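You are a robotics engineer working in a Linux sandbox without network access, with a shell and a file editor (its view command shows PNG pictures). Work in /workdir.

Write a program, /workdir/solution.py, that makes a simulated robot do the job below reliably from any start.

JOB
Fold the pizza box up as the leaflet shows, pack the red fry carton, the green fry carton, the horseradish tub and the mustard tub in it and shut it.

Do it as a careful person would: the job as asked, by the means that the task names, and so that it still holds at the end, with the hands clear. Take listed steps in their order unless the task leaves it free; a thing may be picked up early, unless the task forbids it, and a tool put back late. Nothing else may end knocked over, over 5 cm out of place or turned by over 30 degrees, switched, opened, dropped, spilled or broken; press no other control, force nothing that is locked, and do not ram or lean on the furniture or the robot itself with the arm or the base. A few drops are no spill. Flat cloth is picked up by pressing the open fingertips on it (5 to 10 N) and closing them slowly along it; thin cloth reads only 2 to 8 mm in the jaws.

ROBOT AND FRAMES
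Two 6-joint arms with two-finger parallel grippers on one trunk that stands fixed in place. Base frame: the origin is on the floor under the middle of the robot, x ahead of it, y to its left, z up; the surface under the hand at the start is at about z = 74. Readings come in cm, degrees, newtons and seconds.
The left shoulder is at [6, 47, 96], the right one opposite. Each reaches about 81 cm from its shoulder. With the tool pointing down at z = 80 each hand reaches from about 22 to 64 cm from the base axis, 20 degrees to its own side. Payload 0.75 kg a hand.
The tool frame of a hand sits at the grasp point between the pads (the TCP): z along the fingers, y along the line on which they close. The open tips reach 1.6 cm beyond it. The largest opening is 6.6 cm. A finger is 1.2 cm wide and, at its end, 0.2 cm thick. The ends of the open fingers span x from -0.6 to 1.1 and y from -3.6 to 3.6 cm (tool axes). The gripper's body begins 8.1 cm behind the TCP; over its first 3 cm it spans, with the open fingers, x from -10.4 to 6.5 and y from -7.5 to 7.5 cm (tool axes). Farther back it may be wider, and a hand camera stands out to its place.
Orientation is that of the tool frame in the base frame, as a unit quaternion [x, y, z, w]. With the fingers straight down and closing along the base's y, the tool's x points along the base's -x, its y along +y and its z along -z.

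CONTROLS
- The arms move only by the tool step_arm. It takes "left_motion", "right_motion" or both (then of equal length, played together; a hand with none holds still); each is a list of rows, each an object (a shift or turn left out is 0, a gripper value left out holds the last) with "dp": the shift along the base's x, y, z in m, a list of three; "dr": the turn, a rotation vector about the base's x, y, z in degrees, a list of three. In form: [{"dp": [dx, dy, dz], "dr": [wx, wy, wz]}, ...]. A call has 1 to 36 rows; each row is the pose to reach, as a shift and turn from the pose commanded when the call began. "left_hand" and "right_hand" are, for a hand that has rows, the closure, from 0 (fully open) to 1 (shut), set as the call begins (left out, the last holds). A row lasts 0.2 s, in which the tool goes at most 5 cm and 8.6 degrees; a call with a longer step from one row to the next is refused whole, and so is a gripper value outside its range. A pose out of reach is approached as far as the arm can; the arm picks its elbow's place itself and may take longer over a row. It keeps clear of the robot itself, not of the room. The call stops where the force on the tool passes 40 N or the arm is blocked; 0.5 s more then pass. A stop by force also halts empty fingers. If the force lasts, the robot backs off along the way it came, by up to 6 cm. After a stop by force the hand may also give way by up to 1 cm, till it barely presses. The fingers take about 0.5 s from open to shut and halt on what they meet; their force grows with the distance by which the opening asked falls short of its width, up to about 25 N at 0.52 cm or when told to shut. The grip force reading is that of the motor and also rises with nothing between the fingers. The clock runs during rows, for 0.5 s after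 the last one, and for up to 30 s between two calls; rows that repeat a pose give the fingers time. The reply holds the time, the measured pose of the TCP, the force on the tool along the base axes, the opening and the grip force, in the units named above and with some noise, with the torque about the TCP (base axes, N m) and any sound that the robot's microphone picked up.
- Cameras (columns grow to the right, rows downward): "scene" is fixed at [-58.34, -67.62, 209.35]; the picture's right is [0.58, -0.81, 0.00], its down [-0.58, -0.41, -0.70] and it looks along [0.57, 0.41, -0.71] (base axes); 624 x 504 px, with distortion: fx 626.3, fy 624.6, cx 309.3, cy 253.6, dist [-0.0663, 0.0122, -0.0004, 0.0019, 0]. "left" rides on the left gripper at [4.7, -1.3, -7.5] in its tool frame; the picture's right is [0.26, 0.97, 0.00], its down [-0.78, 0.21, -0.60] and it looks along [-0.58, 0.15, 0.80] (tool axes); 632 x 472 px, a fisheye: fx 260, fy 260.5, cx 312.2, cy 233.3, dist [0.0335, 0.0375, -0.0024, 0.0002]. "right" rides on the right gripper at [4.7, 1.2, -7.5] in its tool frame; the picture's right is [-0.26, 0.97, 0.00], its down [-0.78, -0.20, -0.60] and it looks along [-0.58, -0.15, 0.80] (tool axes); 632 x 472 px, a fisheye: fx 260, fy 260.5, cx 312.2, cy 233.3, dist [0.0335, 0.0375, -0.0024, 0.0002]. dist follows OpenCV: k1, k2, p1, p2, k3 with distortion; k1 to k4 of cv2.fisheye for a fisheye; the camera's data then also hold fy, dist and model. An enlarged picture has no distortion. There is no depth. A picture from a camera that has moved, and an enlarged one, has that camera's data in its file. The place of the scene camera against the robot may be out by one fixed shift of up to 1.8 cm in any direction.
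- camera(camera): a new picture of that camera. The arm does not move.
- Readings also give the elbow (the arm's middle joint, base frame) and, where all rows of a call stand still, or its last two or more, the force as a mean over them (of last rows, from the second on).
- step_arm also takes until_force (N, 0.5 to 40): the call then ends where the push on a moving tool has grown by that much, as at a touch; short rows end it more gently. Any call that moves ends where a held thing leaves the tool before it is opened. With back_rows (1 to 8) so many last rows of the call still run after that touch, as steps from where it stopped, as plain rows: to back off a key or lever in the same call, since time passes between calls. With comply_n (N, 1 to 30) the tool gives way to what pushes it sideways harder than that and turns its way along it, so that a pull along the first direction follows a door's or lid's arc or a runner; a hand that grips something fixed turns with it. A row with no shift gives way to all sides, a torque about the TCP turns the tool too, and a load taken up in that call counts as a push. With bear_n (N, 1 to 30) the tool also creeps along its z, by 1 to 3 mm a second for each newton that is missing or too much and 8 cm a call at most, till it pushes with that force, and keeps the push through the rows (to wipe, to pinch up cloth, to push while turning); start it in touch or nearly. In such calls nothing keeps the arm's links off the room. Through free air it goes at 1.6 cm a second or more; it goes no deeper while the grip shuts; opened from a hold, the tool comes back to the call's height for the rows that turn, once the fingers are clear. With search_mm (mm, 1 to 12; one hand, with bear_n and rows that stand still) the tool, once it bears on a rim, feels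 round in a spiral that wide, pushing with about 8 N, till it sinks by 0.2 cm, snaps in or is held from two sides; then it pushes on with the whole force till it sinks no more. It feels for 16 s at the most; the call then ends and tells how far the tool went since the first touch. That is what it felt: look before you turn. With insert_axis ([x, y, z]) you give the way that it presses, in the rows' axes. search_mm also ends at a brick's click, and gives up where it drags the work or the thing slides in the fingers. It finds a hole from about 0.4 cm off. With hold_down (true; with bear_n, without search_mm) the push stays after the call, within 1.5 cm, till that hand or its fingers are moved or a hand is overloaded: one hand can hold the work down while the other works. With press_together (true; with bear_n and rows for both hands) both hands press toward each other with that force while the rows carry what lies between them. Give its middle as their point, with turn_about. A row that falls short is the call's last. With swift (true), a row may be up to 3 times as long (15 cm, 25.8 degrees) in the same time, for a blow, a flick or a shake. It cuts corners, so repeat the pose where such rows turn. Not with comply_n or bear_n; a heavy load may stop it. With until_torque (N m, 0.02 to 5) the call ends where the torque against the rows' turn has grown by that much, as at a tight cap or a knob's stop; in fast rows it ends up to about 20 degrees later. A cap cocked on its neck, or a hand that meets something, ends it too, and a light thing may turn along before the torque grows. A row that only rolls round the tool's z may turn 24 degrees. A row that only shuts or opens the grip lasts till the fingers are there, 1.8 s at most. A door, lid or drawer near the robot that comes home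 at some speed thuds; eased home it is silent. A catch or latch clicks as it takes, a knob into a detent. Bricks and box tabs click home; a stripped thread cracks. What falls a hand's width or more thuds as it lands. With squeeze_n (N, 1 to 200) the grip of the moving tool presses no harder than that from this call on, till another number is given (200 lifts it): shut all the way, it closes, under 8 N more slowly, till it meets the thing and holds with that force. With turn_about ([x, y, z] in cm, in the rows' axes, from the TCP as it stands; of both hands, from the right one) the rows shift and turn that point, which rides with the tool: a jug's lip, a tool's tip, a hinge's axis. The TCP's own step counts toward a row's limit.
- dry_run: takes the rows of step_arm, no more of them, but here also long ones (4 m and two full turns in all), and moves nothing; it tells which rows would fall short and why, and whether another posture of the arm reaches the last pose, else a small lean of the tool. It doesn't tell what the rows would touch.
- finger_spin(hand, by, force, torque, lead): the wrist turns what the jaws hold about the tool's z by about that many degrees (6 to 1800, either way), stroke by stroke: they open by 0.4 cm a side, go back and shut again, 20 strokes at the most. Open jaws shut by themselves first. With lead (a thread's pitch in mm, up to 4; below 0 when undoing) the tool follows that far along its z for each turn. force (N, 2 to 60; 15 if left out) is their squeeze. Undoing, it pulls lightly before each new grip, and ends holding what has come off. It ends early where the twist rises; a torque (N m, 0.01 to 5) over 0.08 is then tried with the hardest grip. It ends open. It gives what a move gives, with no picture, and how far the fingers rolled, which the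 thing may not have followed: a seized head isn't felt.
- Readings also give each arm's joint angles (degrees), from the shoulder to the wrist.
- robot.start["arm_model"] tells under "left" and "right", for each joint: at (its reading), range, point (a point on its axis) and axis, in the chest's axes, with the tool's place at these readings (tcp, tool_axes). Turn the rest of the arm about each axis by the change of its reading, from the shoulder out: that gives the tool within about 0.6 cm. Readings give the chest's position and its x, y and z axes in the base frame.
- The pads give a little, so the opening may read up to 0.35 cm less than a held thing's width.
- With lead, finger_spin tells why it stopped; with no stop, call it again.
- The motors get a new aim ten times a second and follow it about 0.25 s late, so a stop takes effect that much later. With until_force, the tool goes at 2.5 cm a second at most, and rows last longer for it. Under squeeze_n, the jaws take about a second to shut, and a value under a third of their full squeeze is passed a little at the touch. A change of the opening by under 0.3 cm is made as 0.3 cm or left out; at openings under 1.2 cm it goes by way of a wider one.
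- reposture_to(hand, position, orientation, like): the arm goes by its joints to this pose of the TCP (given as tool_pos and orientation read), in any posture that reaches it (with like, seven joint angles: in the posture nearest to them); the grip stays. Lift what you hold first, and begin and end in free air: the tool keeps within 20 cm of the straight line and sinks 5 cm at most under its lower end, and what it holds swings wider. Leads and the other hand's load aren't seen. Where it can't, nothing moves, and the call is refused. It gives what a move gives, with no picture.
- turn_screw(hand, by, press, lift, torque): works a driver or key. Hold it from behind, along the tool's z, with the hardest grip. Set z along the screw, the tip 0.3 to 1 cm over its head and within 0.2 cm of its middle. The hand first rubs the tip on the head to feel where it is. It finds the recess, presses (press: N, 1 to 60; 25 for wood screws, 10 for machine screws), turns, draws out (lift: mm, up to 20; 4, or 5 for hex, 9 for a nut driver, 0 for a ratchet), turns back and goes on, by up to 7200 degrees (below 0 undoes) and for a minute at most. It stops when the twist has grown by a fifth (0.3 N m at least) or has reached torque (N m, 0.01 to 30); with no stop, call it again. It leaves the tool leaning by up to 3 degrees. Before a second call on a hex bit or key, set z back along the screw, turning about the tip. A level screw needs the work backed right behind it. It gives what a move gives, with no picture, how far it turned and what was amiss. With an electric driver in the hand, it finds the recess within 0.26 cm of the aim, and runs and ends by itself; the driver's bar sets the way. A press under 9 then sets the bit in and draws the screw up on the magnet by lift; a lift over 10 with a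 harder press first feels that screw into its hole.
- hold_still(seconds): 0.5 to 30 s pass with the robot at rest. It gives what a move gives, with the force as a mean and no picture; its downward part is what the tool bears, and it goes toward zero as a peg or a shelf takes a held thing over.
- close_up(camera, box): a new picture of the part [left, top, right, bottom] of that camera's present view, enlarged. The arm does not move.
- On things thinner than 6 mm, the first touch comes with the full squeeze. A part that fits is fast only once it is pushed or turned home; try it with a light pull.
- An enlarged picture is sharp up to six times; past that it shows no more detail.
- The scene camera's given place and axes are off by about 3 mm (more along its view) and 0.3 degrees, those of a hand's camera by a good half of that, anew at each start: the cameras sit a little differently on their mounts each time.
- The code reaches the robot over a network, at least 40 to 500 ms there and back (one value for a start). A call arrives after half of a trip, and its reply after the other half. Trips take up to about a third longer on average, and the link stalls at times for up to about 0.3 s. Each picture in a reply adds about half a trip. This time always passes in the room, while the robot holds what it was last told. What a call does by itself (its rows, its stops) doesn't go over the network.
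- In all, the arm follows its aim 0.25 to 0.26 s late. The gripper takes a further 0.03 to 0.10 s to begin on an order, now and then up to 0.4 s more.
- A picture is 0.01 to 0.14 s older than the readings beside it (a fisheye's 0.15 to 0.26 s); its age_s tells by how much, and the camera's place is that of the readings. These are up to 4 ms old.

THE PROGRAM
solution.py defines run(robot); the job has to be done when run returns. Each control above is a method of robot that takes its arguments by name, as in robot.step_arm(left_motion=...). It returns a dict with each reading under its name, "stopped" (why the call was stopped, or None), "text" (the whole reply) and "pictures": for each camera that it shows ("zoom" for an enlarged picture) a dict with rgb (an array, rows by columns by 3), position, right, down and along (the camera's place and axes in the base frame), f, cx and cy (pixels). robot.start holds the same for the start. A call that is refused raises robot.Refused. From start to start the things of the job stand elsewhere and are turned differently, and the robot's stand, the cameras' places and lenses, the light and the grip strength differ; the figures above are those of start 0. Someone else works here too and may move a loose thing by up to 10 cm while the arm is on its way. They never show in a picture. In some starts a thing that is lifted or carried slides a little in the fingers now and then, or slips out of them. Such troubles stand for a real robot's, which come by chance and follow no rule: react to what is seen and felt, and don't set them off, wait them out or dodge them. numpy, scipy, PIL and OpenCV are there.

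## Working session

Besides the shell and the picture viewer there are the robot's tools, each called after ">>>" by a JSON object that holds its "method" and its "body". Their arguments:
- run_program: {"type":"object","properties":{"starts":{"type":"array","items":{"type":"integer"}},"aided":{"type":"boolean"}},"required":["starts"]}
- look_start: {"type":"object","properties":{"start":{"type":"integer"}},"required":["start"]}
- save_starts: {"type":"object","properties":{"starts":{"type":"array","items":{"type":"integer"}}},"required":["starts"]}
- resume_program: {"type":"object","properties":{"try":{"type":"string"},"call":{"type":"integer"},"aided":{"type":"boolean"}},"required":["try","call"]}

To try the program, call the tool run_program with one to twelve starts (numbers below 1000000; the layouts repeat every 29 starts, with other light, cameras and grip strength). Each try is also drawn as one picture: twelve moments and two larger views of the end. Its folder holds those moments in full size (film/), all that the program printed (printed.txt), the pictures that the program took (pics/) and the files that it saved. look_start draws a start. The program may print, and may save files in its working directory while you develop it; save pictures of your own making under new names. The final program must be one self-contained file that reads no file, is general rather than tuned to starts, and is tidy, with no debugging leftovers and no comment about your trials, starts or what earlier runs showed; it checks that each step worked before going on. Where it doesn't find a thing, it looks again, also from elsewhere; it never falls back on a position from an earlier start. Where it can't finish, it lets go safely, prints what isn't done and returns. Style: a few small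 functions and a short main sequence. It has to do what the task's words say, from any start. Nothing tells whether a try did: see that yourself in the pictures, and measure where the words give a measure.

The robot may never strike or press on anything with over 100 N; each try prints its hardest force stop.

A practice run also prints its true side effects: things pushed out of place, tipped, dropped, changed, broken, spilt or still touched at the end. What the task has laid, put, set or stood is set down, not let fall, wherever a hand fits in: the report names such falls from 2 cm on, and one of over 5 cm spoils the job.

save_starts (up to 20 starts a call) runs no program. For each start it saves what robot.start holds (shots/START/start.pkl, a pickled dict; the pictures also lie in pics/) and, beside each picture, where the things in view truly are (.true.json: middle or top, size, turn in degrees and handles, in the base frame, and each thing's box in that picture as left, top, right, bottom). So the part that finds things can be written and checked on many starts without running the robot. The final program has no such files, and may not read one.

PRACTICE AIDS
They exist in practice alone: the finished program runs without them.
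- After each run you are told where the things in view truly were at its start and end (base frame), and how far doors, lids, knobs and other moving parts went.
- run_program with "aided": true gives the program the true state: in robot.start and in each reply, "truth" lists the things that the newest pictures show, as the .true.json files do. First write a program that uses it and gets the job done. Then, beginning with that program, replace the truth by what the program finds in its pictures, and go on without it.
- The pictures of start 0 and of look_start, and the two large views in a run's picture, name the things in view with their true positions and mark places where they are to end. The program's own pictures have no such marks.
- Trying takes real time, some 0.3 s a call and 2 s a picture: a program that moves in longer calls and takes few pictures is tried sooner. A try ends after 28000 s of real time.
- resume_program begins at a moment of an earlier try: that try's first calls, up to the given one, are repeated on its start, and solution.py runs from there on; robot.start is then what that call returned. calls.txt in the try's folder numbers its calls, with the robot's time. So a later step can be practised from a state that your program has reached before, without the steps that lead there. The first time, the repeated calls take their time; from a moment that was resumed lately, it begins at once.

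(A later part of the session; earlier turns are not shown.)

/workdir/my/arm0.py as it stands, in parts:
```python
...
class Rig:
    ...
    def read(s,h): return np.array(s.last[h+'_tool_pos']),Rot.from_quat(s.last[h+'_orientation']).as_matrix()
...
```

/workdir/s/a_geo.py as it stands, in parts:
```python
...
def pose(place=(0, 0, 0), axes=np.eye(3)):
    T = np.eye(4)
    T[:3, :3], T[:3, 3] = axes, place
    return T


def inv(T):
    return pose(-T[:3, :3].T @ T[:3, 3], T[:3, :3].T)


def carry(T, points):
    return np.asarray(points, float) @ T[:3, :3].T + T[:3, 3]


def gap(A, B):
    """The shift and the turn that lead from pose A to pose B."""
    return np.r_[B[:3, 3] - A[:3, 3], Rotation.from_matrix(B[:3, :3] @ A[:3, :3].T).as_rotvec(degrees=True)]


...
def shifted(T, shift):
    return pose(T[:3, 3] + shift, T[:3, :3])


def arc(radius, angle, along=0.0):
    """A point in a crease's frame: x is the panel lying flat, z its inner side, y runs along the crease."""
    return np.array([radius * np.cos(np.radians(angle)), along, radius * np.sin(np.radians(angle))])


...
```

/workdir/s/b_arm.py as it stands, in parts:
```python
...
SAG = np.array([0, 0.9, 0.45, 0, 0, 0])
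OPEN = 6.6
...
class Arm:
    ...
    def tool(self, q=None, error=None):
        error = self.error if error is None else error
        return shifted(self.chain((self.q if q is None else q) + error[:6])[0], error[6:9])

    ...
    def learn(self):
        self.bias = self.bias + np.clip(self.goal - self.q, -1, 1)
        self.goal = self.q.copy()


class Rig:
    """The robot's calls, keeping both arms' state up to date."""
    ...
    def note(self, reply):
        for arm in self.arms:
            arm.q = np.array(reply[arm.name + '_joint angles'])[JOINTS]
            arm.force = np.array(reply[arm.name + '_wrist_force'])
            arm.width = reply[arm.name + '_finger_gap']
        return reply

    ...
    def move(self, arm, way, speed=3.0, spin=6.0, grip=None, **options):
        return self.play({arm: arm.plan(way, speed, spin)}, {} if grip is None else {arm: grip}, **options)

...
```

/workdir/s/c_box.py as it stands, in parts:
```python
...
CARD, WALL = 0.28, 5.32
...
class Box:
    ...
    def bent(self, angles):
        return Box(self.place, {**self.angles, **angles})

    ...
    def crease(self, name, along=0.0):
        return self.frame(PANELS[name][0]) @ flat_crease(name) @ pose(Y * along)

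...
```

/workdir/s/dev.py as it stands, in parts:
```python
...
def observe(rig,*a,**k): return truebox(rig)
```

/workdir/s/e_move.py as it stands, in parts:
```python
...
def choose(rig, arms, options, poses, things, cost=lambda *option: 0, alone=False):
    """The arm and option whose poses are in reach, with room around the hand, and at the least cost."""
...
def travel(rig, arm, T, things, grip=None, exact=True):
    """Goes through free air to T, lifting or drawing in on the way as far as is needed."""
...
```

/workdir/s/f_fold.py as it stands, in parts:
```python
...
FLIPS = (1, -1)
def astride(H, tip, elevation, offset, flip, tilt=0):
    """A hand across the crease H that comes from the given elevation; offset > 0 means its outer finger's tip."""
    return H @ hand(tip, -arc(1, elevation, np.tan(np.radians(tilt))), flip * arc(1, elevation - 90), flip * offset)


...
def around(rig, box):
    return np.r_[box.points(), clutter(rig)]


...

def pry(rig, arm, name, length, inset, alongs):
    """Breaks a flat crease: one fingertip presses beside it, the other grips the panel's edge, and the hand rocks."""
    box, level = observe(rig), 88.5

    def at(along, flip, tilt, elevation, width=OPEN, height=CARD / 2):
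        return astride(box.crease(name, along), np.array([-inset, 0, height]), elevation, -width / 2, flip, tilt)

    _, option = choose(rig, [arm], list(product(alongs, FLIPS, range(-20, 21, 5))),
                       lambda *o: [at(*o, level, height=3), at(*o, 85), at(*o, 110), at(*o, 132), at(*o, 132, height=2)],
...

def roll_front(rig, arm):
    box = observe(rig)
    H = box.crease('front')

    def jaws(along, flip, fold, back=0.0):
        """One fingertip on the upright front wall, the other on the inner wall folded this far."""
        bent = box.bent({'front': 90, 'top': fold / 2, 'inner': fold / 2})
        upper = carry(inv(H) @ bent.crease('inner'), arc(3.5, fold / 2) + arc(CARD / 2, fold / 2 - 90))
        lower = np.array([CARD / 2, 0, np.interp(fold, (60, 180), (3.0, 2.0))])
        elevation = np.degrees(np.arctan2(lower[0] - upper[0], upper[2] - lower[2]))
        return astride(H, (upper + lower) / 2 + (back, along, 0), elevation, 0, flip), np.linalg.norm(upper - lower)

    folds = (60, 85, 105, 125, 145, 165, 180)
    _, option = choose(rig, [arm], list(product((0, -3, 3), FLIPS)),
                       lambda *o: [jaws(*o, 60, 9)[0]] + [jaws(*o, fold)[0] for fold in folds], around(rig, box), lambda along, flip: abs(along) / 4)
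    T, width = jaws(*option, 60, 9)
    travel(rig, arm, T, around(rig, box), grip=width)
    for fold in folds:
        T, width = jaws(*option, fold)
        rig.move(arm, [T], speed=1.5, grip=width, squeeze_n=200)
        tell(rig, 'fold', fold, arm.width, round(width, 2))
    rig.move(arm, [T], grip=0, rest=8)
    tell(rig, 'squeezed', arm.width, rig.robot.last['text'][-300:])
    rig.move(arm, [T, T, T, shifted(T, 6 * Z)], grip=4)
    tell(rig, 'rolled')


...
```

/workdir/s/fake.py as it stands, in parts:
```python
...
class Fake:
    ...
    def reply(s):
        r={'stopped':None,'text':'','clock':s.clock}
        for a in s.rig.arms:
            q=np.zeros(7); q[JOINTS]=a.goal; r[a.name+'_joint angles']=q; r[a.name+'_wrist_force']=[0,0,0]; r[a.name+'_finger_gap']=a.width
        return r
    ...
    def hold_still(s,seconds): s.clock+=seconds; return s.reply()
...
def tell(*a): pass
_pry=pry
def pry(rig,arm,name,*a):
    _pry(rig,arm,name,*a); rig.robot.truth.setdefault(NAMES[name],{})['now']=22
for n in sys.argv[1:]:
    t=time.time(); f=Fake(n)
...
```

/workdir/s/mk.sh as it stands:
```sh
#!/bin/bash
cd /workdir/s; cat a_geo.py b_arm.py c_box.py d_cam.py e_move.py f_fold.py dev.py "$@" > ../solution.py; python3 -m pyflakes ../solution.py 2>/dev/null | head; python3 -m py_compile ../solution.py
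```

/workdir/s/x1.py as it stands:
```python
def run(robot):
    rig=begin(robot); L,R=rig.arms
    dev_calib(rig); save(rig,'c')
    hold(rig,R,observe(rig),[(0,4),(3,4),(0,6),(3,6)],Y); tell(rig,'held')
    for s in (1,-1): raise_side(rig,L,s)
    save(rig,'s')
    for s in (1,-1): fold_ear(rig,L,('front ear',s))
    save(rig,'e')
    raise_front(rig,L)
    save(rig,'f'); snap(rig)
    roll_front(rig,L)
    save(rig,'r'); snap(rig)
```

>>> {"method": "run_program", "body": {"starts": [5,24], "aided": true}}

```text
start 5: the program crashed; ended at 232 s after 98 calls; force stops 0; side effects: fry box is still touched; picture: runs/036_start5/film.png
truly, at the start (base frame, cm): pizza box middle [41.1, 10.1, 74.1], turned -168.0 degrees; red fry carton middle [51.9, -34.3, 75.2], turned -29.0 degrees; pizza box inside top [41.2, 9.9, 74.3], turned -168.0 degrees; green fry carton middle [68.0, -22.2, 75.2], turned 116.0 degrees; horseradish tub middle [34.0, 35.9, 75.3], turned -116.0 degrees; mustard tub middle [47.6, 41.4, 75.3], turned 103.0 degrees; pizza box front wall middle [38.6, 22.1, 74.1], turned to -0.0 degrees (shut 90.0, open 0.0); pizza box wall top middle [38.0, 25.1, 74.1], turned to -0.0 degrees (shut 90.0, open 0.0); pizza box inner wall middle [37.4, 27.9, 74.1], turned to -0.0 degrees (shut 90.0, open 0.0); pizza box left front ear middle [50.2, 24.5, 74.1], turned to -0.0 degrees (shut 90.0, open 0.0); pizza box right front ear middle [27.1, 19.6, 74.1], turned to -0.0 degrees (shut 90.0, open 0.0); pizza box right back ear middle [32.1, -4.3, 74.1], turned to 0.0 degrees (shut 90.0, open 0.0); pizza box left side middle [52.7, 12.5, 74.1], turned to 0.0 degrees (shut 90.0, open 0.0); pizza box right lid wing middle [35.6,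 -16.1, 74.1], turned to 0.0 degrees (shut 90.0, open 0.0); pizza box right side middle [29.6, 7.6, 74.1], turned to 0.0 degrees (shut 90.0, open 0.0); pizza box back wall middle [43.7, -2.0, 74.1], turned to -0.0 degrees (shut 90.0, open 0.0)
truly, at the end (base frame, cm): pizza box middle [40.6, 10.0, 74.1], turned -165.0 degrees; red fry carton middle [51.9, -34.3, 75.2], turned -29.0 degrees; pizza box inside top [40.7, 9.9, 74.3], turned -165.0 degrees; green fry carton middle [68.0, -22.2, 75.2], turned 116.0 degrees; horseradish tub middle [34.0, 35.9, 75.3], turned -116.0 degrees; mustard tub middle [47.6, 41.4, 75.3], turned 103.0 degrees; pizza box right side middle [29.2, 7.1, 74.2], turned to 1.0 degrees (shut 90.0, open 0.0); pizza box back wall middle [43.7, -1.9, 74.2], turned to 0.2 degrees (shut 90.0, open 0.0); pizza box right front ear middle [26.1, 18.9, 74.2], turned to -0.0 degrees (shut 90.0, open 0.0); pizza box right back ear middle [32.3, -4.8, 74.2], turned to 0.0 degrees (shut 90.0, open 0.0); pizza box left side middle [52.1, 13.0, 74.2], turned to 1.4 degrees (shut 90.0, open 0.0); pizza box left back ear middle [55.1, 1.2, 74.2], turned to 0.1 degrees (shut 90.0, open 0.0); pizza box front wall middle [37.5, 22.0, 74.2], turned to 0.6 degrees (shut 90.0, open 0.0); pizza box wall top middle [36.8, 24.9, 74.2], turned to -0.0 degrees (shut 90.0, open 0.0); pizza box lid middle [46.7, -13.3, 74.2], turned to -0.2 degrees (shut 90.0, open 0.0); pizza box inner wall middle [36.0, 27.7, 74.2], turned to -0.0 degrees (shut 90.0, open 0.0)
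truly, parts that move: pizza box front wall turns from 90 (shut) to 0 (open) degrees: -0 at the start, -0 to 0.9 on the way, 0.6 at the end; pizza box wall top turns from 90 (shut) to 0 (open) degrees: -0 at the start, -0 to -0 on the way, -0 at the end; pizza box inner wall turns from 90 (shut) to 0 (open) degrees: -0 at the start, -0 to -0 on the way, -0 at the end; pizza box left front ear turns from 90 (shut) to 0 (open) degrees: -0 at the start, -0 to -0 on the way, -0 at the end; pizza box right front ear turns from 90 (shut) to 0 (open) degrees: -0 at the start, -0 to -0 on the way, -0 at the end; pizza box right back ear turns from 90 (shut) to 0 (open) degrees: 0 at the start, 0 to 0.1 on the way, 0 at the end; pizza box left side turns from 90 (shut) to 0 (open) degrees: 0 at the start, 0 to 11.3 on the way, 1.4 at the end; pizza box right lid wing turns from 90 (shut) to 0 (open) degrees: 0 at the start, 0 to 0 on the way, -0 at the end
left [-0.18  0.59 -0.27 -1.25  1.23  0.04  0.05 -0.25  0.29  0.09  0.12 -0.12 -0.06  0.02  0.01]
right [ 0.74  0.56 -0.07 -3.19  0.9   0.29  0.17  0.27  0.12  0.2   0.05  0.   -0.05  0.09  0.04]
hold ((0, 5), 90, 35, 1)
Traceback (most recent call last):
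  File "solution.py", line 683, in run
    travel(rig,L,at((WALL+0.7,0,1.5)),around(rig,box),grip=OPEN)
    ~~~~~~^^^^^^^^^^^^^^^^^^^^^^^^^^^^^^^^^^^^^^^^^^^^^^^^^^^^^^
  File "solution.py", line 405, in travel
    rig.settle(arm, T)
    ~~~~~~~~~~^^^^^^^^
  File "solution.py", line 227, in settle
    self.move(arm, [T], rest=1)
    ~~~~~~~~~^^^^^^^^^^^^^^^^^^
  File "solution.py", line 212, in move
    return self.play({arm: arm.plan(way, speed, spin)}, {} if grip is None else {arm: grip}, **options)
           ~~~~~~~~~^^^^^^^^^^^^^^^^^^^^^^^^^^^^^^^^^^^^^^^^^^^^^^^^^^^^^^^^^^^^^^^^^^^^^^^^^^^^^^^^^^^
  File "solution.py", line 204, in play
    reply = self.note(self.robot.step_arm(**options))
                      ~~~~~~~~~~~~~~~~~~~^^^^^^^^^^^
  File "solution.py", line 617, in f
    s.n+=1; return s.see(getattr(s.r,k)(**kw))
                         ~~~~~~~~~~~~~~^^^^^^
Refused: row 1 steps farther than a row can; nothing moved

start 24: the program ran to its end; ended at 156 s after 96 calls; force stops 1, the hardest at 40 N; side effects: none; picture: runs/036_start24/film.png
truly, at the start (base frame, cm): pizza box middle [39.2, 9.2, 74.1], turned 168.0 degrees; red fry carton middle [39.9, -34.8, 75.2], turned -78.0 degrees; pizza box inside top [39.2, 9.0, 74.3], turned 168.0 degrees; green fry carton middle [66.6, -32.6, 75.2], turned 164.0 degrees; horseradish tub middle [51.6, 45.3, 75.3], turned 72.0 degrees; mustard tub middle [32.6, 43.8, 75.3], turned -73.0 degrees; pizza box lid middle [34.0, -14.4, 74.1], turned to 0.0 degrees (shut 90.0, open 0.0); pizza box back wall middle [36.6, -2.9, 74.1], turned to -0.0 degrees (shut 90.0, open 0.0); pizza box right lid wing middle [23.4, -12.4, 74.1], turned to 0.0 degrees (shut 90.0, open 0.0);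 pizza box right back ear middle [25.1, -0.2, 74.1], turned to 0.0 degrees (shut 90.0, open 0.0); pizza box left lid wing middle [44.5, -17.1, 74.1], turned to 0.0 degrees (shut 90.0, open 0.0); pizza box left back ear middle [48.1, -5.3, 74.1], turned to 0.0 degrees (shut 90.0, open 0.0); pizza box inner wall middle [43.2, 27.0, 74.1], turned to -0.0 degrees (shut 90.0, open 0.0); pizza box wall top middle [42.5, 24.1, 74.1], turned to -0.0 degrees (shut 90.0, open 0.0); pizza box lid flap middle [31.6, -25.5, 74.1], turned to 0.0 degrees (shut 90.0, open 0.0); pizza box front wall middle [41.9, 21.2, 74.1], turned to -0.0 degrees (shut 90.0, open 0.0)
truly, at the end (base frame, cm): pizza box middle [45.8, 5.6, 74.1], turned 147.0 degrees; red fry carton middle [39.9, -34.8, 75.2], turned -78.0 degrees; pizza box inside top [45.7, 5.4, 74.3], turned 147.0 degrees; green fry carton middle [66.6, -32.6, 75.2], turned 164.0 degrees; horseradish tub middle [51.6, 45.3, 75.3], turned 72.0 degrees; mustard tub middle [32.6, 43.8, 75.3], turned -73.0 degrees; pizza box right side middle [35.9, 12.0, 74.2], turned to 0.5 degrees (shut 90.0, open 0.0); pizza box right front ear middle [42.7, 22.3, 74.2], turned to 0.0 degrees (shut 90.0, open 0.0); pizza box back wall middle [39.0, -4.7, 74.1], turned to 0.0 degrees (shut 90.0, open 0.0); pizza box front wall middle [52.6, 15.9, 74.2], turned to 0.0 degrees (shut 90.0, open 0.0); pizza box right back ear middle [29.2, 1.8, 74.2], turned to 0.3 degrees (shut 90.0, open 0.0); pizza box left side middle [55.7, -0.9, 74.2], turned to 0.3 degrees (shut 90.0, open 0.0); pizza box wall top middle [54.2, 18.4, 74.2], turned to -0.0 degrees (shut 90.0, open 0.0); pizza box left back ear middle [49.0, -11.2, 74.2], turned to 0.2 degrees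 (shut 90.0, open 0.0); pizza box inner wall middle [55.8, 20.8, 74.2], turned to -0.0 degrees (shut 90.0, open 0.0); pizza box lid middle [32.6, -14.6, 74.1], turned to -0.0 degrees (shut 90.0, open 0.0)
truly, parts that move: pizza box lid turns from 90 (shut) to 0 (open) degrees: 0 at the start, -0.1 to 0 on the way, -0 at the end; pizza box back wall turns from 90 (shut) to 0 (open) degrees: -0 at the start, -0 to 0.1 on the way, 0 at the end; pizza box right lid wing turns from 90 (shut) to 0 (open) degrees: 0 at the start, 0 to 0 on the way, 0 at the end; pizza box right back ear turns from 90 (shut) to 0 (open) degrees: 0 at the start, 0 to 0.3 on the way, 0.3 at the end; pizza box left lid wing turns from 90 (shut) to 0 (open) degrees: 0 at the start, 0 to 0 on the way, 0 at the end; pizza box left back ear turns from 90 (shut) to 0 (open) degrees: 0 at the start, 0 to 0.2 on the way, 0.2 at the end; pizza box inner wall turns from 90 (shut) to 0 (open) degrees: -0 at the start, -0 to -0 on the way, -0 at the end; pizza box wall top turns from 90 (shut) to 0 (open) degrees: -0 at the start, -0 to -0 on the way, -0 at the end
left [-0.54  0.64 -0.34  0.45 -1.31 -2.14 -0.78 -0.02  0.31 -0.06  0.01 -0.04  0.16 -0.05 -0.02]
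right [ 0.06 -0.12 -0.15  1.34  0.51  2.05  0.54 -0.36 -0.23  0.15  0.06  0.14 -0.12  0.11  0.07]
hold ((0, 5), 105, 25, 1)
STOP stopped in row 6 (left hand): the force on the tool passed its limit at 40 N (the readings are from after the
```

```bash
cd /workdir/runs; for d in 036_*; do echo $d; cat $d/log.txt; done
```

```text
036_start24
1 A 10 e 84 D 3 al 3 t 0 set 0.0 [ 6.01 -0.09] [ 4.99 -0.09] [20. -6. 12.] [3.7  0.77] True ANG 8.6 drift [ 1.7 -0.7 -4. ]
no reach -1 0 78
1 A 8 e 84 D 6 al 3 t 0 set 0.5 [ 6.21 -0.06] [ 5.39 -0.06] [22. -7. 13.] [4.8  0.39] True ANG 5.0 drift [ 0.5 -0.3 -1. ]
no reach -1 0 72
1 A 6 e 78 D 3 al 0 t 0 set 1.0 [6.02 0.01] [ 5.32 -0.04] [18. -6. 10.] [5.13 0.63] True ANG 7.9 drift [ 0.2 -0.1 -1. ]
no reach -1 -3 72
1 A 4 e 84 D 6 al 0 t 0 set 0.3 [ 6.22 -0.09] [ 5.7  -0.07] [14. -5.  8.] [5.34 0.54] True ANG 7.3 drift [0. 0. 0.]
no reach -1 3 72
1 A 6 e 84 D 6 al -3 t 0 set 0.4 [ 6.31 -0.06] [ 5.19 -0.07] [14. -5.  7.] [5.06 0.63] True ANG 7.5 drift [ 0.2 -0.1 -1. ]
no reach -1 3 72
1 A 4 e 72 D 6 al -3 t 0 set 0.3 [ 6.26 -0.03] [ 5.97 -0.04] [16. -5. 16.] [4.28 1.39] True ANG 0.8 drift [ 0.1  0.  -1. ]
no reach -1 0 78
1 A 10 e 84 D 3 al 0 t 0 set 0.8 [ 6.26 -0.09] [ 5.24 -0.08] [23. -4. 11.] [4.46 0.6 ] True ANG 8.1 drift [ 0.7 -0.5 -3. ]
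no reach -1 -3 84
1 A 10 e 84 D 6 al -3 t 0 set 0.0 [ 6.13 -0.06] [ 4.54 -0.07] [18. -4.  4.] [4.2  0.71] True ANG 8.2 drift [ 0.8 -0.5 -4. ]
no reach -1 -3 78
1 A 6 e 78 D 3 al 3 t -10 set 0.0 [6.29 0.03] [6.21 0.03] [25. -6. 22.] [5.23 0.48] True ANG 3.9 drift [0.1 0.  0. ]
no reach -1 0 84
1 A 10 e 72 D 6 al 3 t 0 set 0.9 [ 6.49 -0.05] [ 5.7  -0.01] [-9.  3. -1.] [5.23 0.48] False ANG 0.5 drift [ 0.  0. -1.]
no reach -1 -3 72
1 A 10 e 72 D 6 al -3 t 0 set 0.4 [ 6.51 -0.01] [3.65 0.58] [ 6. -2.  4.] [3.21 1.87] True ANG 0.3 drift [ 0.6 -0.4 -1. ]
no reach -1 0 72
1 A 10 e 78 D 6 al 0 t 0 set 0.3 [ 6.36 -0.04] [3.16 0.56] [ 5. -1.  2.] [2.7  1.91] True ANG 0.3 drift [ 1.  -0.5 -2. ]
no reach -1 -3 78
1 A 10 e 72 D 3 al -3 t 0 set 0.3 [ 6.34 -0.08] [3.42 0.58] [ 7. -1.  2.] [3.03 1.84] True ANG 0.5 drift [ 0.7 -0.5 -2. ]
no reach -1 -3 78
no reach 1 3 78
no reach -1 -3 84
036_start5
1 A 6 e 84 D 6 al 0 t 0 set 0.0 [ 6.35 -0.4 ] [ 5.04 -0.39] [10. -6.  4.] [4.75 0.35] True ANG 8.6 drift [ 0.5 -0.1 -1. ]
-1 A 10 e 84 D 6 al 0 t 10 set 0.1 [ 5.93 -0.09] [4.95 0.01] [16.  1.  0.] [4.7 0.5] True ANG 5.5 drift [-0.4 -0.1  1. ]
1 A 8 e 84 D 3 al 3 t 0 set 1.1 [ 6.23 -0.44] [ 5.07 -0.51] [ 16. -13.   4.] [ 5.07 -0.35] True ANG 2.6 drift [ 0.2  0.  -1. ]
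-1 A 8 e 78 D 3 al 0 t 15 set 0.8 [ 6.04 -0.03] [ 5.03 -0.  ] [14. -0. -1.] [4.87 0.55] True ANG 6.7 drift [-0.3  0.   1. ]
1 A 8 e 84 D 6 al 3 t 0 set 1.0 [ 6.28 -0.35] [ 4.97 -0.59] [12. -4.  4.] [ 4.9 -0.3] True ANG 2.3 drift [0.4 0.  0. ]
-1 A 10 e 78 D 3 al 3 t 20 set 0.6 [5.85 0.05] [4.92 0.12] [26. -9. -1.] [4.73 0.95] True ANG 9.9 drift [-0.4  0.   0. ]
no reach 1 3 78
-1 A 4 e 84 D 3 al 0 t 5 set 0.0 [ 5.95 -0.17] [ 5.31 -0.08] [13. -5.  0.] [5.11 0.3 ] True ANG 4.4 drift [-0.1  0.1  1. ]
1 A 6 e 72 D 6 al 3 t -15 set 1.3 [ 5.95 -0.64] [ 4.96 -0.59] [10. -9.  1.] [4.71 0.48] True ANG 12.6 drift [0.3 0.  0. ]
-1 A 4 e 78 D 3 al 3 t 20 set 0.3 [6.29 0.24] [5.28 0.08] [ 19. -13.  -4.] [5.21 1.05] True ANG 10.3 drift [0. 0. 0.]
1 A 6 e 72 D 3 al 3 t -15 set 1.1 [ 6.03 -0.44] [ 5.12 -0.54] [10. -8.  4.] [5.04 0.25] True ANG 9.3 drift [0.1 0.  0. ]
-1 A 6 e 84 D 3 al -3 t 0 set 0.1 [5.94 0.16] [ 4.87 -0.04] [18. -8. -5.] [4.72 0.95] True ANG 11.3 drift [-0.4  0.   2. ]
no reach 1 0 78
-1 A 6 e 78 D 3 al 3 t 15 set 0.0 [ 5.93 -0.03] [5.1  0.06] [5. 5. 2.] [4.95 0.4 ] True ANG 3.9 drift [-0.3  0.   1. ]
```

```bash
cd /workdir/s && python3 - <<'E'
s=open('f_fold.py').read()
a=s.index('def pry('); b=s.index('def roll_front')
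s=s[:a]+'''def loaded(H, push):
    return H[:3, :3] @ np.asarray(push, float)


def prise(rig, arm, at, H, length):
    """Lifts a flat panel by its edge with one fingertip, which slides up to it on the table; at(tip) is the hand's pose."""
    table = np.array([length, 0, -CARD / 2])
    rig.move(arm, [(at(table + 0.7 * X), -3 * Z)], speed=0.7)
    rig.move(arm, [(at(table), loaded(H, (-3, 0, -3))), (at(table), loaded(H, (-5, 0, -2)))], speed=0.4, rest=1)
    tell(rig, 'edge', tip(arm, H, 3.3), tip(arm, H, -3.3))
    rising = [(at(arc(length, a) - CARD / 2 * Z), loaded(H, arc(1 + a / 30, a + 90) - arc(5, a))) for a in (0, 2, 4, 6, 9, 12, *range(16, 53, 4))]
    rig.move(arm, rising, rest=6)
    tell(rig, 'prised')
    rig.move(arm, [at(arc(length + (52 - a) / 50, a)) for a in (44, 36, 28, 20)])


def raise_side(rig, arm, s):
    name = 'side', s
    box = observe(rig)
    H = box.crease(name)

    def at(along, flip, tilt, tip):
        return astride(H, tip + along * Y, np.interp(tip[2], (0, 3), (85, 90)), OPEN / 2, flip, tilt)

    start = np.array([WALL + 0.7, 0, 1.5])
    _, option = choose(rig, [arm], list(product((-3 * s, -5 * s, -7 * s), FLIPS, range(-25, 26, 5))),
                       lambda *o: [at(*o, tip) for tip in (start + Z, start - 1.5 * Z, arc(5, 90), arc(5, 150))], around(rig, box),
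                       lambda along, flip, tilt: abs(tilt) / 5 + abs(along) / 2)
    print('side', option)

    def pushing(angle):
        tip = arc(WALL, angle) - (0.06, 0, 0.9) if angle < 90 else arc(4.5, angle) + arc(CARD / 2, angle - 90)
        across = 1 + 0.03 * angle
        inward = 1 + across * np.tan(np.radians(60 - angle)) if angle < 60 else 0
        return at(*option, tip), loaded(H, arc(across, angle + 90) - arc(inward, angle))

    travel(rig, arm, at(*option, start), around(rig, box), grip=OPEN)
    prise(rig, arm, lambda tip: at(*option, tip), H, WALL)
    rig.move(arm, [at(*option, arc(WALL, 24) + (0.7, 0, -1))])
    tell(rig, 'beside')
    rig.move(arm, [pushing(angle) for angle in np.linspace(24, 144, 20)], speed=1, rest=14)
    tell(rig, 'top')
    rig.move(arm, [at(*option, arc(4.6, angle)) for angle in np.linspace(135, 70, 5)] + [at(*option, np.array([1.8, 0, 7]))], speed=1.5)
    tell(rig, 'side up')


def raise_front(rig, arm):
    box = observe(rig)
    H, C, start = box.crease('front'), box.crease('inner'), 24

    def under(front, fold):
        """The point of the inner wall's outer face that the finger pushes on, and the push."""
        C = inv(H) @ box.bent({'front': front, 'top': fold / 2, 'inner': fold / 2}).crease('inner')
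        return carry(C, arc(3.7, fold / 2) + arc(CARD / 2, fold / 2 - 90)), loaded(H, arc(1 + fold / 50, front + fold + 90))

    way = [(np.array([11.6, 0, 0.6]), 0 * Z, 65), (np.array([9.9, 0, 0.6]), 0 * Z, 58)]
    way += [(*under(front, start), max(58, front + start - 25)) for front in np.linspace(20, 90, 8)]
    way += [(*under(90, fold), 90) for fold in np.linspace(start, 135, 10)[1:]]

    def poses(along, flip, tilt):
        return [astride(H, tip + along * Y, elevation, OPEN / 2, flip, tilt) for tip, _, elevation in [((11.8, 0, 1.5), 0, 85)] + way]

    _, (along, flip, tilt) = choose(rig, [arm], list(product((0, -3, 3), FLIPS, range(-20, 21, 10))), lambda *o: poses(*o)[::2],
                                    around(rig, box), lambda along, flip, tilt: abs(along) / 2 + abs(tilt) / 10)
    print('sweep', along, flip, tilt)
    first, *path = poses(along, flip, tilt)
    travel(rig, arm, first, around(rig, box), grip=OPEN)
    prise(rig, arm, lambda tip: astride(C, tip + (along * Y - 0.3 * X) + 0 * Z, 85, OPEN / 2, flip, tilt), C, 5.5)
    tell(rig, 'loose')
    steps = [(T, push) for T, (_, push, _) in zip(path, way)]
    for part in (steps[:2], steps[2:6], steps[6:10], steps[10:15], steps[15:]):
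        rig.move(arm, part, speed=1.2, rest=2)
        tell(rig, 'sweep')
    rig.note(rig.robot.hold_still(seconds=3))
    rig.move(arm, path[:12:-1] + [shifted(path[13], 4 * Z)], speed=1.5)
    tell(rig, 'front up')


'''+s[b:]
open('f_fold.py','w').write(s)
s=open('b_arm.py').read()
s=s.replace("self.bias = self.bias + np.clip(self.goal - self.q, -1, 1)","self.bias = np.clip(self.bias + np.clip(self.goal - self.q, -1, 1), -SAG - 1.5, 1.5 - SAG)")
s=s.replace("self.move(arm, [T], rest=1)\n        arm.learn()","self.move(arm, [T], 1.5, 3, rest=1)\n        arm.learn()")
open('b_arm.py','w').write(s)
d=open('dev.py').read()
d+='''_note=Rig.note
def _logged(rig,reply):
    _note(rig,reply)
    if isinstance(rig.robot,Spy):
        with open('log.txt','a') as f: print(rig.robot.n,reply.get('clock'),*[f"{a.name[0]} {a.tool()[:3,3]} e{gap(a.tool(a.goal),a.tool()).round(1)} F{a.force.round()} w{a.width} |" for a in rig.arms],reply.get('stopped') or '',file=f)
    return reply
Rig.note=_logged
'''
open('dev.py','w').write(d)
f=open('fake.py').read()
a=f.index('_pry=pry'); b=f.index('for n in sys.argv')
open('fake.py','w').write(f[:a]+'Rig.note=_note\n'+f[b:])
E
sed -i 's/\[(0,4),(3,4),(0,6),(3,6)\]/[(0,4),(0,5),(0,6)]/' x1.py; ./mk.sh x1.py && python3 fake.py 5 7 24
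```

```text
hold ((0, 6), 90, 35, 1)
side (-5, -1, -5)
side (3, -1, 5)
sweep 0 1 0
5 ok 143 cpu 2.2
hold ((0, 6), 90, 35, 1)
side (-3, 1, -5)
side (7, -1, 0)
sweep 0 1 0
7 ok 140 cpu 2.5
hold ((0, 6), 105, 25, 1)
side (-5, 1, 0)
side (7, -1, 0)
sweep -3 1 -10
24 ok 139 cpu 2.3
```

>>> {"method": "run_program", "body": {"starts": [5,7], "aided": true}}

```text
start 5: the program ran to its end; ended at 167 s after 74 calls; force stops 0; side effects: fry box is still touched; picture: runs/037_start5/film.png
truly, at the start (base frame, cm): pizza box middle [41.1, 10.1, 74.1], turned -168.0 degrees; red fry carton middle [51.9, -34.3, 75.2], turned -29.0 degrees; pizza box inside top [41.2, 9.9, 74.3], turned -168.0 degrees; green fry carton middle [68.0, -22.2, 75.2], turned 116.0 degrees; horseradish tub middle [34.0, 35.9, 75.3], turned -116.0 degrees; mustard tub middle [47.6, 41.4, 75.3], turned 103.0 degrees; pizza box front wall middle [38.6, 22.1, 74.1], turned to -0.0 degrees (shut 90.0, open 0.0); pizza box wall top middle [38.0, 25.1, 74.1], turned to -0.0 degrees (shut 90.0, open 0.0); pizza box inner wall middle [37.4, 27.9, 74.1], turned to -0.0 degrees (shut 90.0, open 0.0); pizza box left front ear middle [50.2, 24.5, 74.1], turned to -0.0 degrees (shut 90.0, open 0.0); pizza box right front ear middle [27.1, 19.6, 74.1], turned to -0.0 degrees (shut 90.0, open 0.0); pizza box right back ear middle [32.1, -4.3, 74.1], turned to 0.0 degrees (shut 90.0, open 0.0); pizza box left side middle [52.7, 12.5, 74.1], turned to 0.0 degrees (shut 90.0, open 0.0); pizza box right lid wing middle [35.6, -16.1, 74.1], turned to 0.0 degrees (shut 90.0, open 0.0); pizza box right side middle [29.6, 7.6, 74.1], turned to 0.0 degrees (shut 90.0, open 0.0); pizza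 box back wall middle [43.7, -2.0, 74.1], turned to -0.0 degrees (shut 90.0, open 0.0)
truly, at the end (base frame, cm): pizza box middle [41.6, 9.9, 74.1], turned -169.0 degrees; red fry carton middle [51.9, -34.3, 75.2], turned -29.0 degrees; pizza box inside top [41.7, 9.7, 74.3], turned -169.0 degrees; green fry carton middle [68.0, -22.2, 75.2], turned 116.0 degrees; horseradish tub middle [34.0, 35.9, 75.3], turned -116.0 degrees; mustard tub middle [47.6, 41.4, 75.3], turned 103.0 degrees; pizza box back wall middle [43.9, -2.2, 74.1], turned to 0.1 degrees (shut 90.0, open 0.0); pizza box front wall middle [39.4, 22.0, 74.2], turned to 0.5 degrees (shut 90.0, open 0.0); pizza box wall top middle [38.8, 24.9, 74.2], turned to 1.1 degrees (shut 90.0, open 0.0); pizza box inner wall middle [38.3, 27.8, 74.3], turned to 1.2 degrees (shut 90.0, open 0.0); pizza box right back ear middle [32.3, -4.3, 74.2], turned to 0.1 degrees (shut 90.0, open 0.0); pizza box left back ear middle [55.5, 0.0, 74.2], turned to 0.1 degrees (shut 90.0, open 0.0); pizza box right side middle [30.0, 7.7, 74.2], turned to 1.2 degrees (shut 90.0, open 0.0); pizza box left side middle [53.3, 12.1, 74.2], turned to 0.1 degrees (shut 90.0, open 0.0); pizza box right front ear middle [27.8, 19.8, 74.2], turned to 0.0 degrees (shut 90.0, open 0.0); pizza box left front ear middle [51.0, 24.1, 74.2], turned to 0.1 degrees (shut 90.0, open 0.0)
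truly, parts that move: pizza box front wall turns from 90 (shut) to 0 (open) degrees: -0 at the start, -0 to 0.5 on the way, 0.5 at the end; pizza box wall top turns from 90 (shut) to 0 (open) degrees: -0 at the start, -0 to 1.2 on the way, 1.1 at the end; pizza box inner wall turns from 90 (shut) to 0 (open) degrees: -0 at the start, -0 to 1.2 on the way, 1.2 at the end; pizza box left front ear turns from 90 (shut) to 0 (open) degrees: -0 at the start, -0 to 0.1 on the way, 0.1 at the end; pizza box right front ear turns from 90 (shut) to 0 (open) degrees: -0 at the start, -0.1 to -0 on the way, 0 at the end; pizza box right back ear turns from 90 (shut) to 0 (open) degrees: 0 at the start, 0 to 0.1 on the way, 0.1 at the end; pizza box left side turns from 90 (shut) to 0 (open) degrees: 0 at the start, 0 to 0.1 on the way, 0.1 at the end; pizza box right lid wing turns from 90 (shut) to 0 (open) degrees: 0 at the start, 0 to 0 on the way, 0 at the end
left [-0.09  0.54 -0.22 -1.17  1.27  0.14  0.11 -0.2   0.29  0.1   0.12 -0.1  -0.12  0.05  0.02]
right [ 0.52  0.4  -0.   -3.19  0.97  0.05  0.08  0.42  0.07  0.18  0.02  0.02 -0.02  0.07  0.03]
saved c 41_10 at call 9
hold ((0, 6), 90, 35, 1)
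[13 28s] held | 41.1 10.1 74.1 -168.0 
side (-3, -1, -10)
[16 33s] edge [-1.34 -3.32  0.38] [ 5.23 -3.37 -0.21] | 41.2 10.1 74.1 -168.0 
[17 38s] prised | 42.0 10.0 74.1 -171.0 
[19 40s] beside | 42.0 10.0 74.1 -171.0 
[20 48s] top | 42.0 10.0 74.1 -171.0 
[21 50s] side up | 42.0 10.0 74.1 -171.0 
side (3, -1, 5)
[26 62s] edge [-1.38  2.68  0.55] [ 5.19  2.78 -0.08] | 42.0 10.0 74.1 -171.0 
[27 67s] prised | 41.5 10.0 74.1 -169.0 
[29 69s] beside | 41.5 10.0 74.1 -169.0 
[30 76s] top | 41.5 10.0 74.1 -169.0 
[31 79s] side up | 41.5 10.0 74.1 -169.0 
saved s 41_10 at call 31
[35 86s] ear pinched 0.0 | 41.5 10.0 74.1 -169.0 
[36 93s] ear top 0.0 | 41.5 10.0 74.1 -169.0 
[38 97s] ear in | 41.5 10.0 74.1 -169.0 
[43 106s] ear pinched 0.0 | 41.5 10.0 74.1 -169.0 
[44 113s] ear top 0.0 | 41.5 10.0 74.1 -169.0 
[46 117s] ear in | 41.5 10.0 74.1 -169.0 
saved e 41_10 at call 46
sweep -3 1 -10
[51 124s] edge [ 5.38 -2.85  0.02] [-1.19 -2.96  0.61] | 41.5 10.0 74.1 -169.0 
[52 129s] prised | 41.6 9.9 74.1 -169.0 
[53 131s] loose | 41.6 9.9 74.1 -169.0 
[54 133s] sweep | 41.6 9.9 74.1 -169.0 
[55 136s] sweep | 41.6 9.9 74.1 -169.0 
[56 139s] sweep | 41.6 9.9 74.1 -169.0 
[57 141s] sweep | 41.6 9.9 74.1 -169.0 
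[58 142s] sweep | 41.6 9.9 74.1 -169.0 
[60 149s] front up | 41.6 9.9 74.1 -169.0 
saved f 41_10 at call 60
[65 156s] fold 60 5.84 5.88 | 41.6 9.9 74.1 -169.0 
[66 157s] fold 85 5.33 5.35 | 41.6 9.9 74.1 -169.0 
[67 158s] fold 105 4.75 4.71 | 41.6 9.9 74.1 -169.0 
[68 159s] fold 125 3.93 3.9 | 41.6 9.9 74.1 -169.0 
[69 160s] fold 145 2.94 2.94 | 41.6 9.9 74.1 -169.0 
[70 161s] fold 165 1.83 1.86 | 41.6 9.9 74.1 -169.0 
[71 162s] fold 180 0.9 0.98 | 41.6 9.9 74.1 -169.0 
[72 165s] squeezed 0.0 p: 0.0
right_grasp_force: 18.1
right_joint angles: [44.4, 57.7, 0.0, 60.8, 41.0, 47.3, 97.7]
right_elbow: [26.39, -26.99, 107.0]
left joints allow a turn about the tool's z of: [230.0, -110.0]
chest position: [-0.02, 0.01, 96.01]
chest axes: [[1.0, 0.0, 0.0003], [0.0, 1.0, 0.0], [-0.0003, 0.0, 1.0]] | 41.6 9.9 74.1 -169.0 
[73 167s] rolled | 41.6 9.9 74.1 -169.0 
saved r 41_10 at call 73

start 7: the program ran to its end; ended at 177 s after 74 calls; force stops 1, the hardest at 40 N; side effects: fry box is still touched; fry box inner is still touched; picture: runs/037_start7/film.png
truly, at the start (base frame, cm): pizza box middle [41.7, 9.4, 74.1], turned 177.0 degrees; red fry carton middle [42.0, -34.7, 75.2], turned 66.0 degrees; pizza box inside top [41.7, 9.3, 74.3], turned 177.0 degrees; green fry carton middle [73.6, -26.4, 75.2], turned -144.0 degrees; horseradish tub middle [42.8, 44.9, 75.3], turned 29.0 degrees; mustard tub middle [56.5, 46.0, 75.3], turned 98.0 degrees; pizza box right lid wing middle [29.8, -14.5, 74.1], turned to 0.0 degrees (shut 90.0, open 0.0); pizza box lid middle [40.6, -14.7, 74.1], turned to 0.0 degrees (shut 90.0, open 0.0); pizza box right back ear middle [29.4, -2.3, 74.1], turned to 0.0 degrees (shut 90.0, open 0.0); pizza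 box back wall middle [41.2, -2.9, 74.1], turned to -0.0 degrees (shut 90.0, open 0.0); pizza box right front ear middle [30.5, 22.2, 74.1], turned to -0.0 degrees (shut 90.0, open 0.0); pizza box right side middle [29.9, 10.0, 74.1], turned to 0.0 degrees (shut 90.0, open 0.0); pizza box lid flap middle [40.1, -26.0, 74.1], turned to 0.0 degrees (shut 90.0, open 0.0); pizza box front wall middle [42.3, 21.8, 74.1], turned to -0.0 degrees (shut 90.0, open 0.0); pizza box left lid wing middle [51.4, -15.5, 74.1], turned to 0.0 degrees (shut 90.0, open 0.0); pizza box wall top middle [42.4, 24.7, 74.1], turned to -0.0 degrees (shut 90.0, open 0.0)
truly, at the end (base frame, cm): pizza box middle [42.2, 8.5, 74.1], turned 177.0 degrees; red fry carton middle [41.9, -35.0, 75.2], turned 69.0 degrees; pizza box inside top [42.2, 8.4, 74.3], turned 177.0 degrees; green fry carton middle [73.6, -26.4, 75.2], turned -144.0 degrees; horseradish tub middle [42.8, 44.9, 75.3], turned 29.0 degrees; mustard tub middle [56.5, 46.0, 75.3], turned 98.0 degrees; pizza box inner wall middle [42.8, 19.9, 82.5], turned to 11.4 degrees (shut 90.0, open 0.0); pizza box wall top middle [42.8, 19.9, 79.5], turned to 9.2 degrees (shut 90.0, open 0.0); pizza box back wall middle [41.5, -3.8, 74.1], turned to 0.0 degrees (shut 90.0, open 0.0); pizza box front wall middle [42.7, 19.0, 76.7], turned to 71.7 degrees (shut 90.0, open 0.0); pizza box right back ear middle [29.8, -3.1, 74.9], turned to 0.4 degrees (shut 90.0, open 0.0); pizza box right side middle [30.5, 9.2, 74.9], turned to 15.4 degrees (shut 90.0, open 0.0); pizza box left back ear middle [53.3, -4.3, 74.2], turned to 0.9 degrees (shut 90.0, open 0.0); pizza box left side middle [54.0, 7.9, 74.2], turned to 0.3 degrees (shut 90.0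, open 0.0); pizza box right front ear middle [31.1, 21.4, 74.8], turned to -0.2 degrees (shut 90.0, open 0.0); pizza box left front ear middle [54.6, 20.1, 74.2], turned to 0.3 degrees (shut 90.0, open 0.0)
truly, parts that move: pizza box right lid wing turns from 90 (shut) to 0 (open) degrees: 0 at the start, 0 to 0 on the way, 0 at the end; pizza box lid turns from 90 (shut) to 0 (open) degrees: 0 at the start, -0.2 to 0 on the way, -0 at the end; pizza box right back ear turns from 90 (shut) to 0 (open) degrees: 0 at the start, 0 to 0.4 on the way, 0.4 at the end; pizza box back wall turns from 90 (shut) to 0 (open) degrees: -0 at the start, -0 to 0.2 on the way, 0 at the end; pizza box right front ear turns from 90 (shut) to 0 (open) degrees: -0 at the start, -0.9 to -0 on the way, -0.2 at the end; pizza box right side turns from 90 (shut) to 0 (open) degrees: 0 at the start, 0 to 44.6 on the way, 15.4 at the end; pizza box lid flap turns from 90 (shut) to 0 (open) degrees: 0 at the start, 0 to 0 on the way, 0 at the end; pizza box front wall turns from 90 (shut) to 0 (open) degrees: -0 at the start, -0.1 to 120.8 on the way, 71.7 at the end
  S+=20
[21 59s] side up | 42.4 9.4 74.1 175.0  S+=20
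side (7, -1, 5)
[26 66s] edge [-1.54  7.11  0.49] [ 5.02  7.11 -0.19] | 42.3 9.4 74.1 176.0  S+=20
[27 72s] prised | 42.1 9.4 74.1 176.0  S+=20
[29 74s] beside | 42.1 9.4 74.1 176.0  S+=20
[30 82s] top | 42.1 9.4 74.1 176.0  S+=20
[31 84s] side up | 42.1 9.4 74.1 176.0  S+=20
saved s 42_9 at call 31
[35 91s] ear pinched 0.0 | 42.1 9.4 74.1 176.0  S+=15
[36 99s] ear top 0.0 | 42.1 9.4 74.1 176.0  S+=15
[38 103s] ear in | 42.1 9.4 74.1 176.0  S+=15
[43 112s] ear pinched 0.0 | 42.1 9.4 74.1 176.0  S+=15
[44 120s] ear top 0.0 | 42.1 9.4 74.1 176.0  S+=15
[46 124s] ear in | 42.1 9.4 74.1 176.0  S+=15
saved e 42_9 at call 46
sweep -3 1 -10
[50 131s] edge [ 5.43 -3.05 -0.07] [-1.15 -3.13  0.52] | 42.1 9.4 74.1 176.0  S+=15
[51 136s] prised | 42.2 9.4 74.1 176.0  top=26 inner=32 S+=15
[52 138s] loose | 42.2 9.4 74.1 176.0  top=8 inner=11 S+=15
[53 140s] sweep | 42.2 9.4 74.1 176.0  top=10 inner=12 S+=15
[54 143s] sweep | 42.2 9.4 74.1 176.0  front=46 top=17 inner=20 S+=15
[55 146s] sweep | 42.2 9.4 74.1 176.0  front=86 top=17 inner=20 S+=15
[56 148s] sweep | 42.2 9.4 74.1 176.0  front=115 top=17 inner=20 S+=15
[57 150s] sweep | 42.2 9.4 74.1 176.0  front=120 top=10 inner=13 S+=15
STOP stopped in row 7 (right hand): the force on the tool passed its limit at 40 N (the readings are from after the
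[59 156s] front up | 42.1 9.3 74.1 176.0  front=121 top=10 inner=13 S+=15
saved f 42_9 at call 59
[65 164s] fold 60 5.8 5.88 | 41.7 7.2 74.1 175.0  front=57 top=8 inner=10 S+=15
[66 166s] fold 85 5.29 5.35 | 41.8 7.1 74.1 175.0  front=58 top=8 inner=10 S+=15
[67 167s] fold 105 4.69 4.71 | 41.8 7.1 74.1 175.0  front=58 top=8 inner=10 S+=15
[68 168s] fold 125 3.91 3.9 | 41.8 7.1 74.2 175.0  front=58 top=8 inner=10 S+=15
[69 169s] fold 145 2.9 2.94 | 41.7 6.9 74.1 175.0  front=61 top=8 inner=10 S+=15
[70 170s] fold 165 1.91 1.86 | 41.7 6.8 74.1 175.0  front=65 top=9 inner=11 S+=15
[71 171s] fold 180 0.92 0.98 | 42.0 7.6 74.1 176.0  front=82 top=11 inner=12 S+=15
[72 174s] squeezed 0.21 gles: [46.2, 51.3, 0.0, 75.7, 45.1, 31.0, 107.6]
right_elbow: [24.8, -27.41, 110.09]
left joints allow a turn about the tool's z of: [210.0, -130.0]
chest position: [-0.01, -0.0, 95.99]
chest axes: [[1.0, 0.0, 0.0001], [0.0, 1.0, 0.0001], [-0.0001, -0.0001, 1.0]]
stops so far: 1, the hardest at 40 N | 42.2 8.5 74.1 177.0  front=98 top=4 inner=8 S+=15
[73 177s] rolled | 42.2 8.5 74.1 177.0  front=72 top=9 inner=11 S+=15
saved r 42_9 at call 73
```

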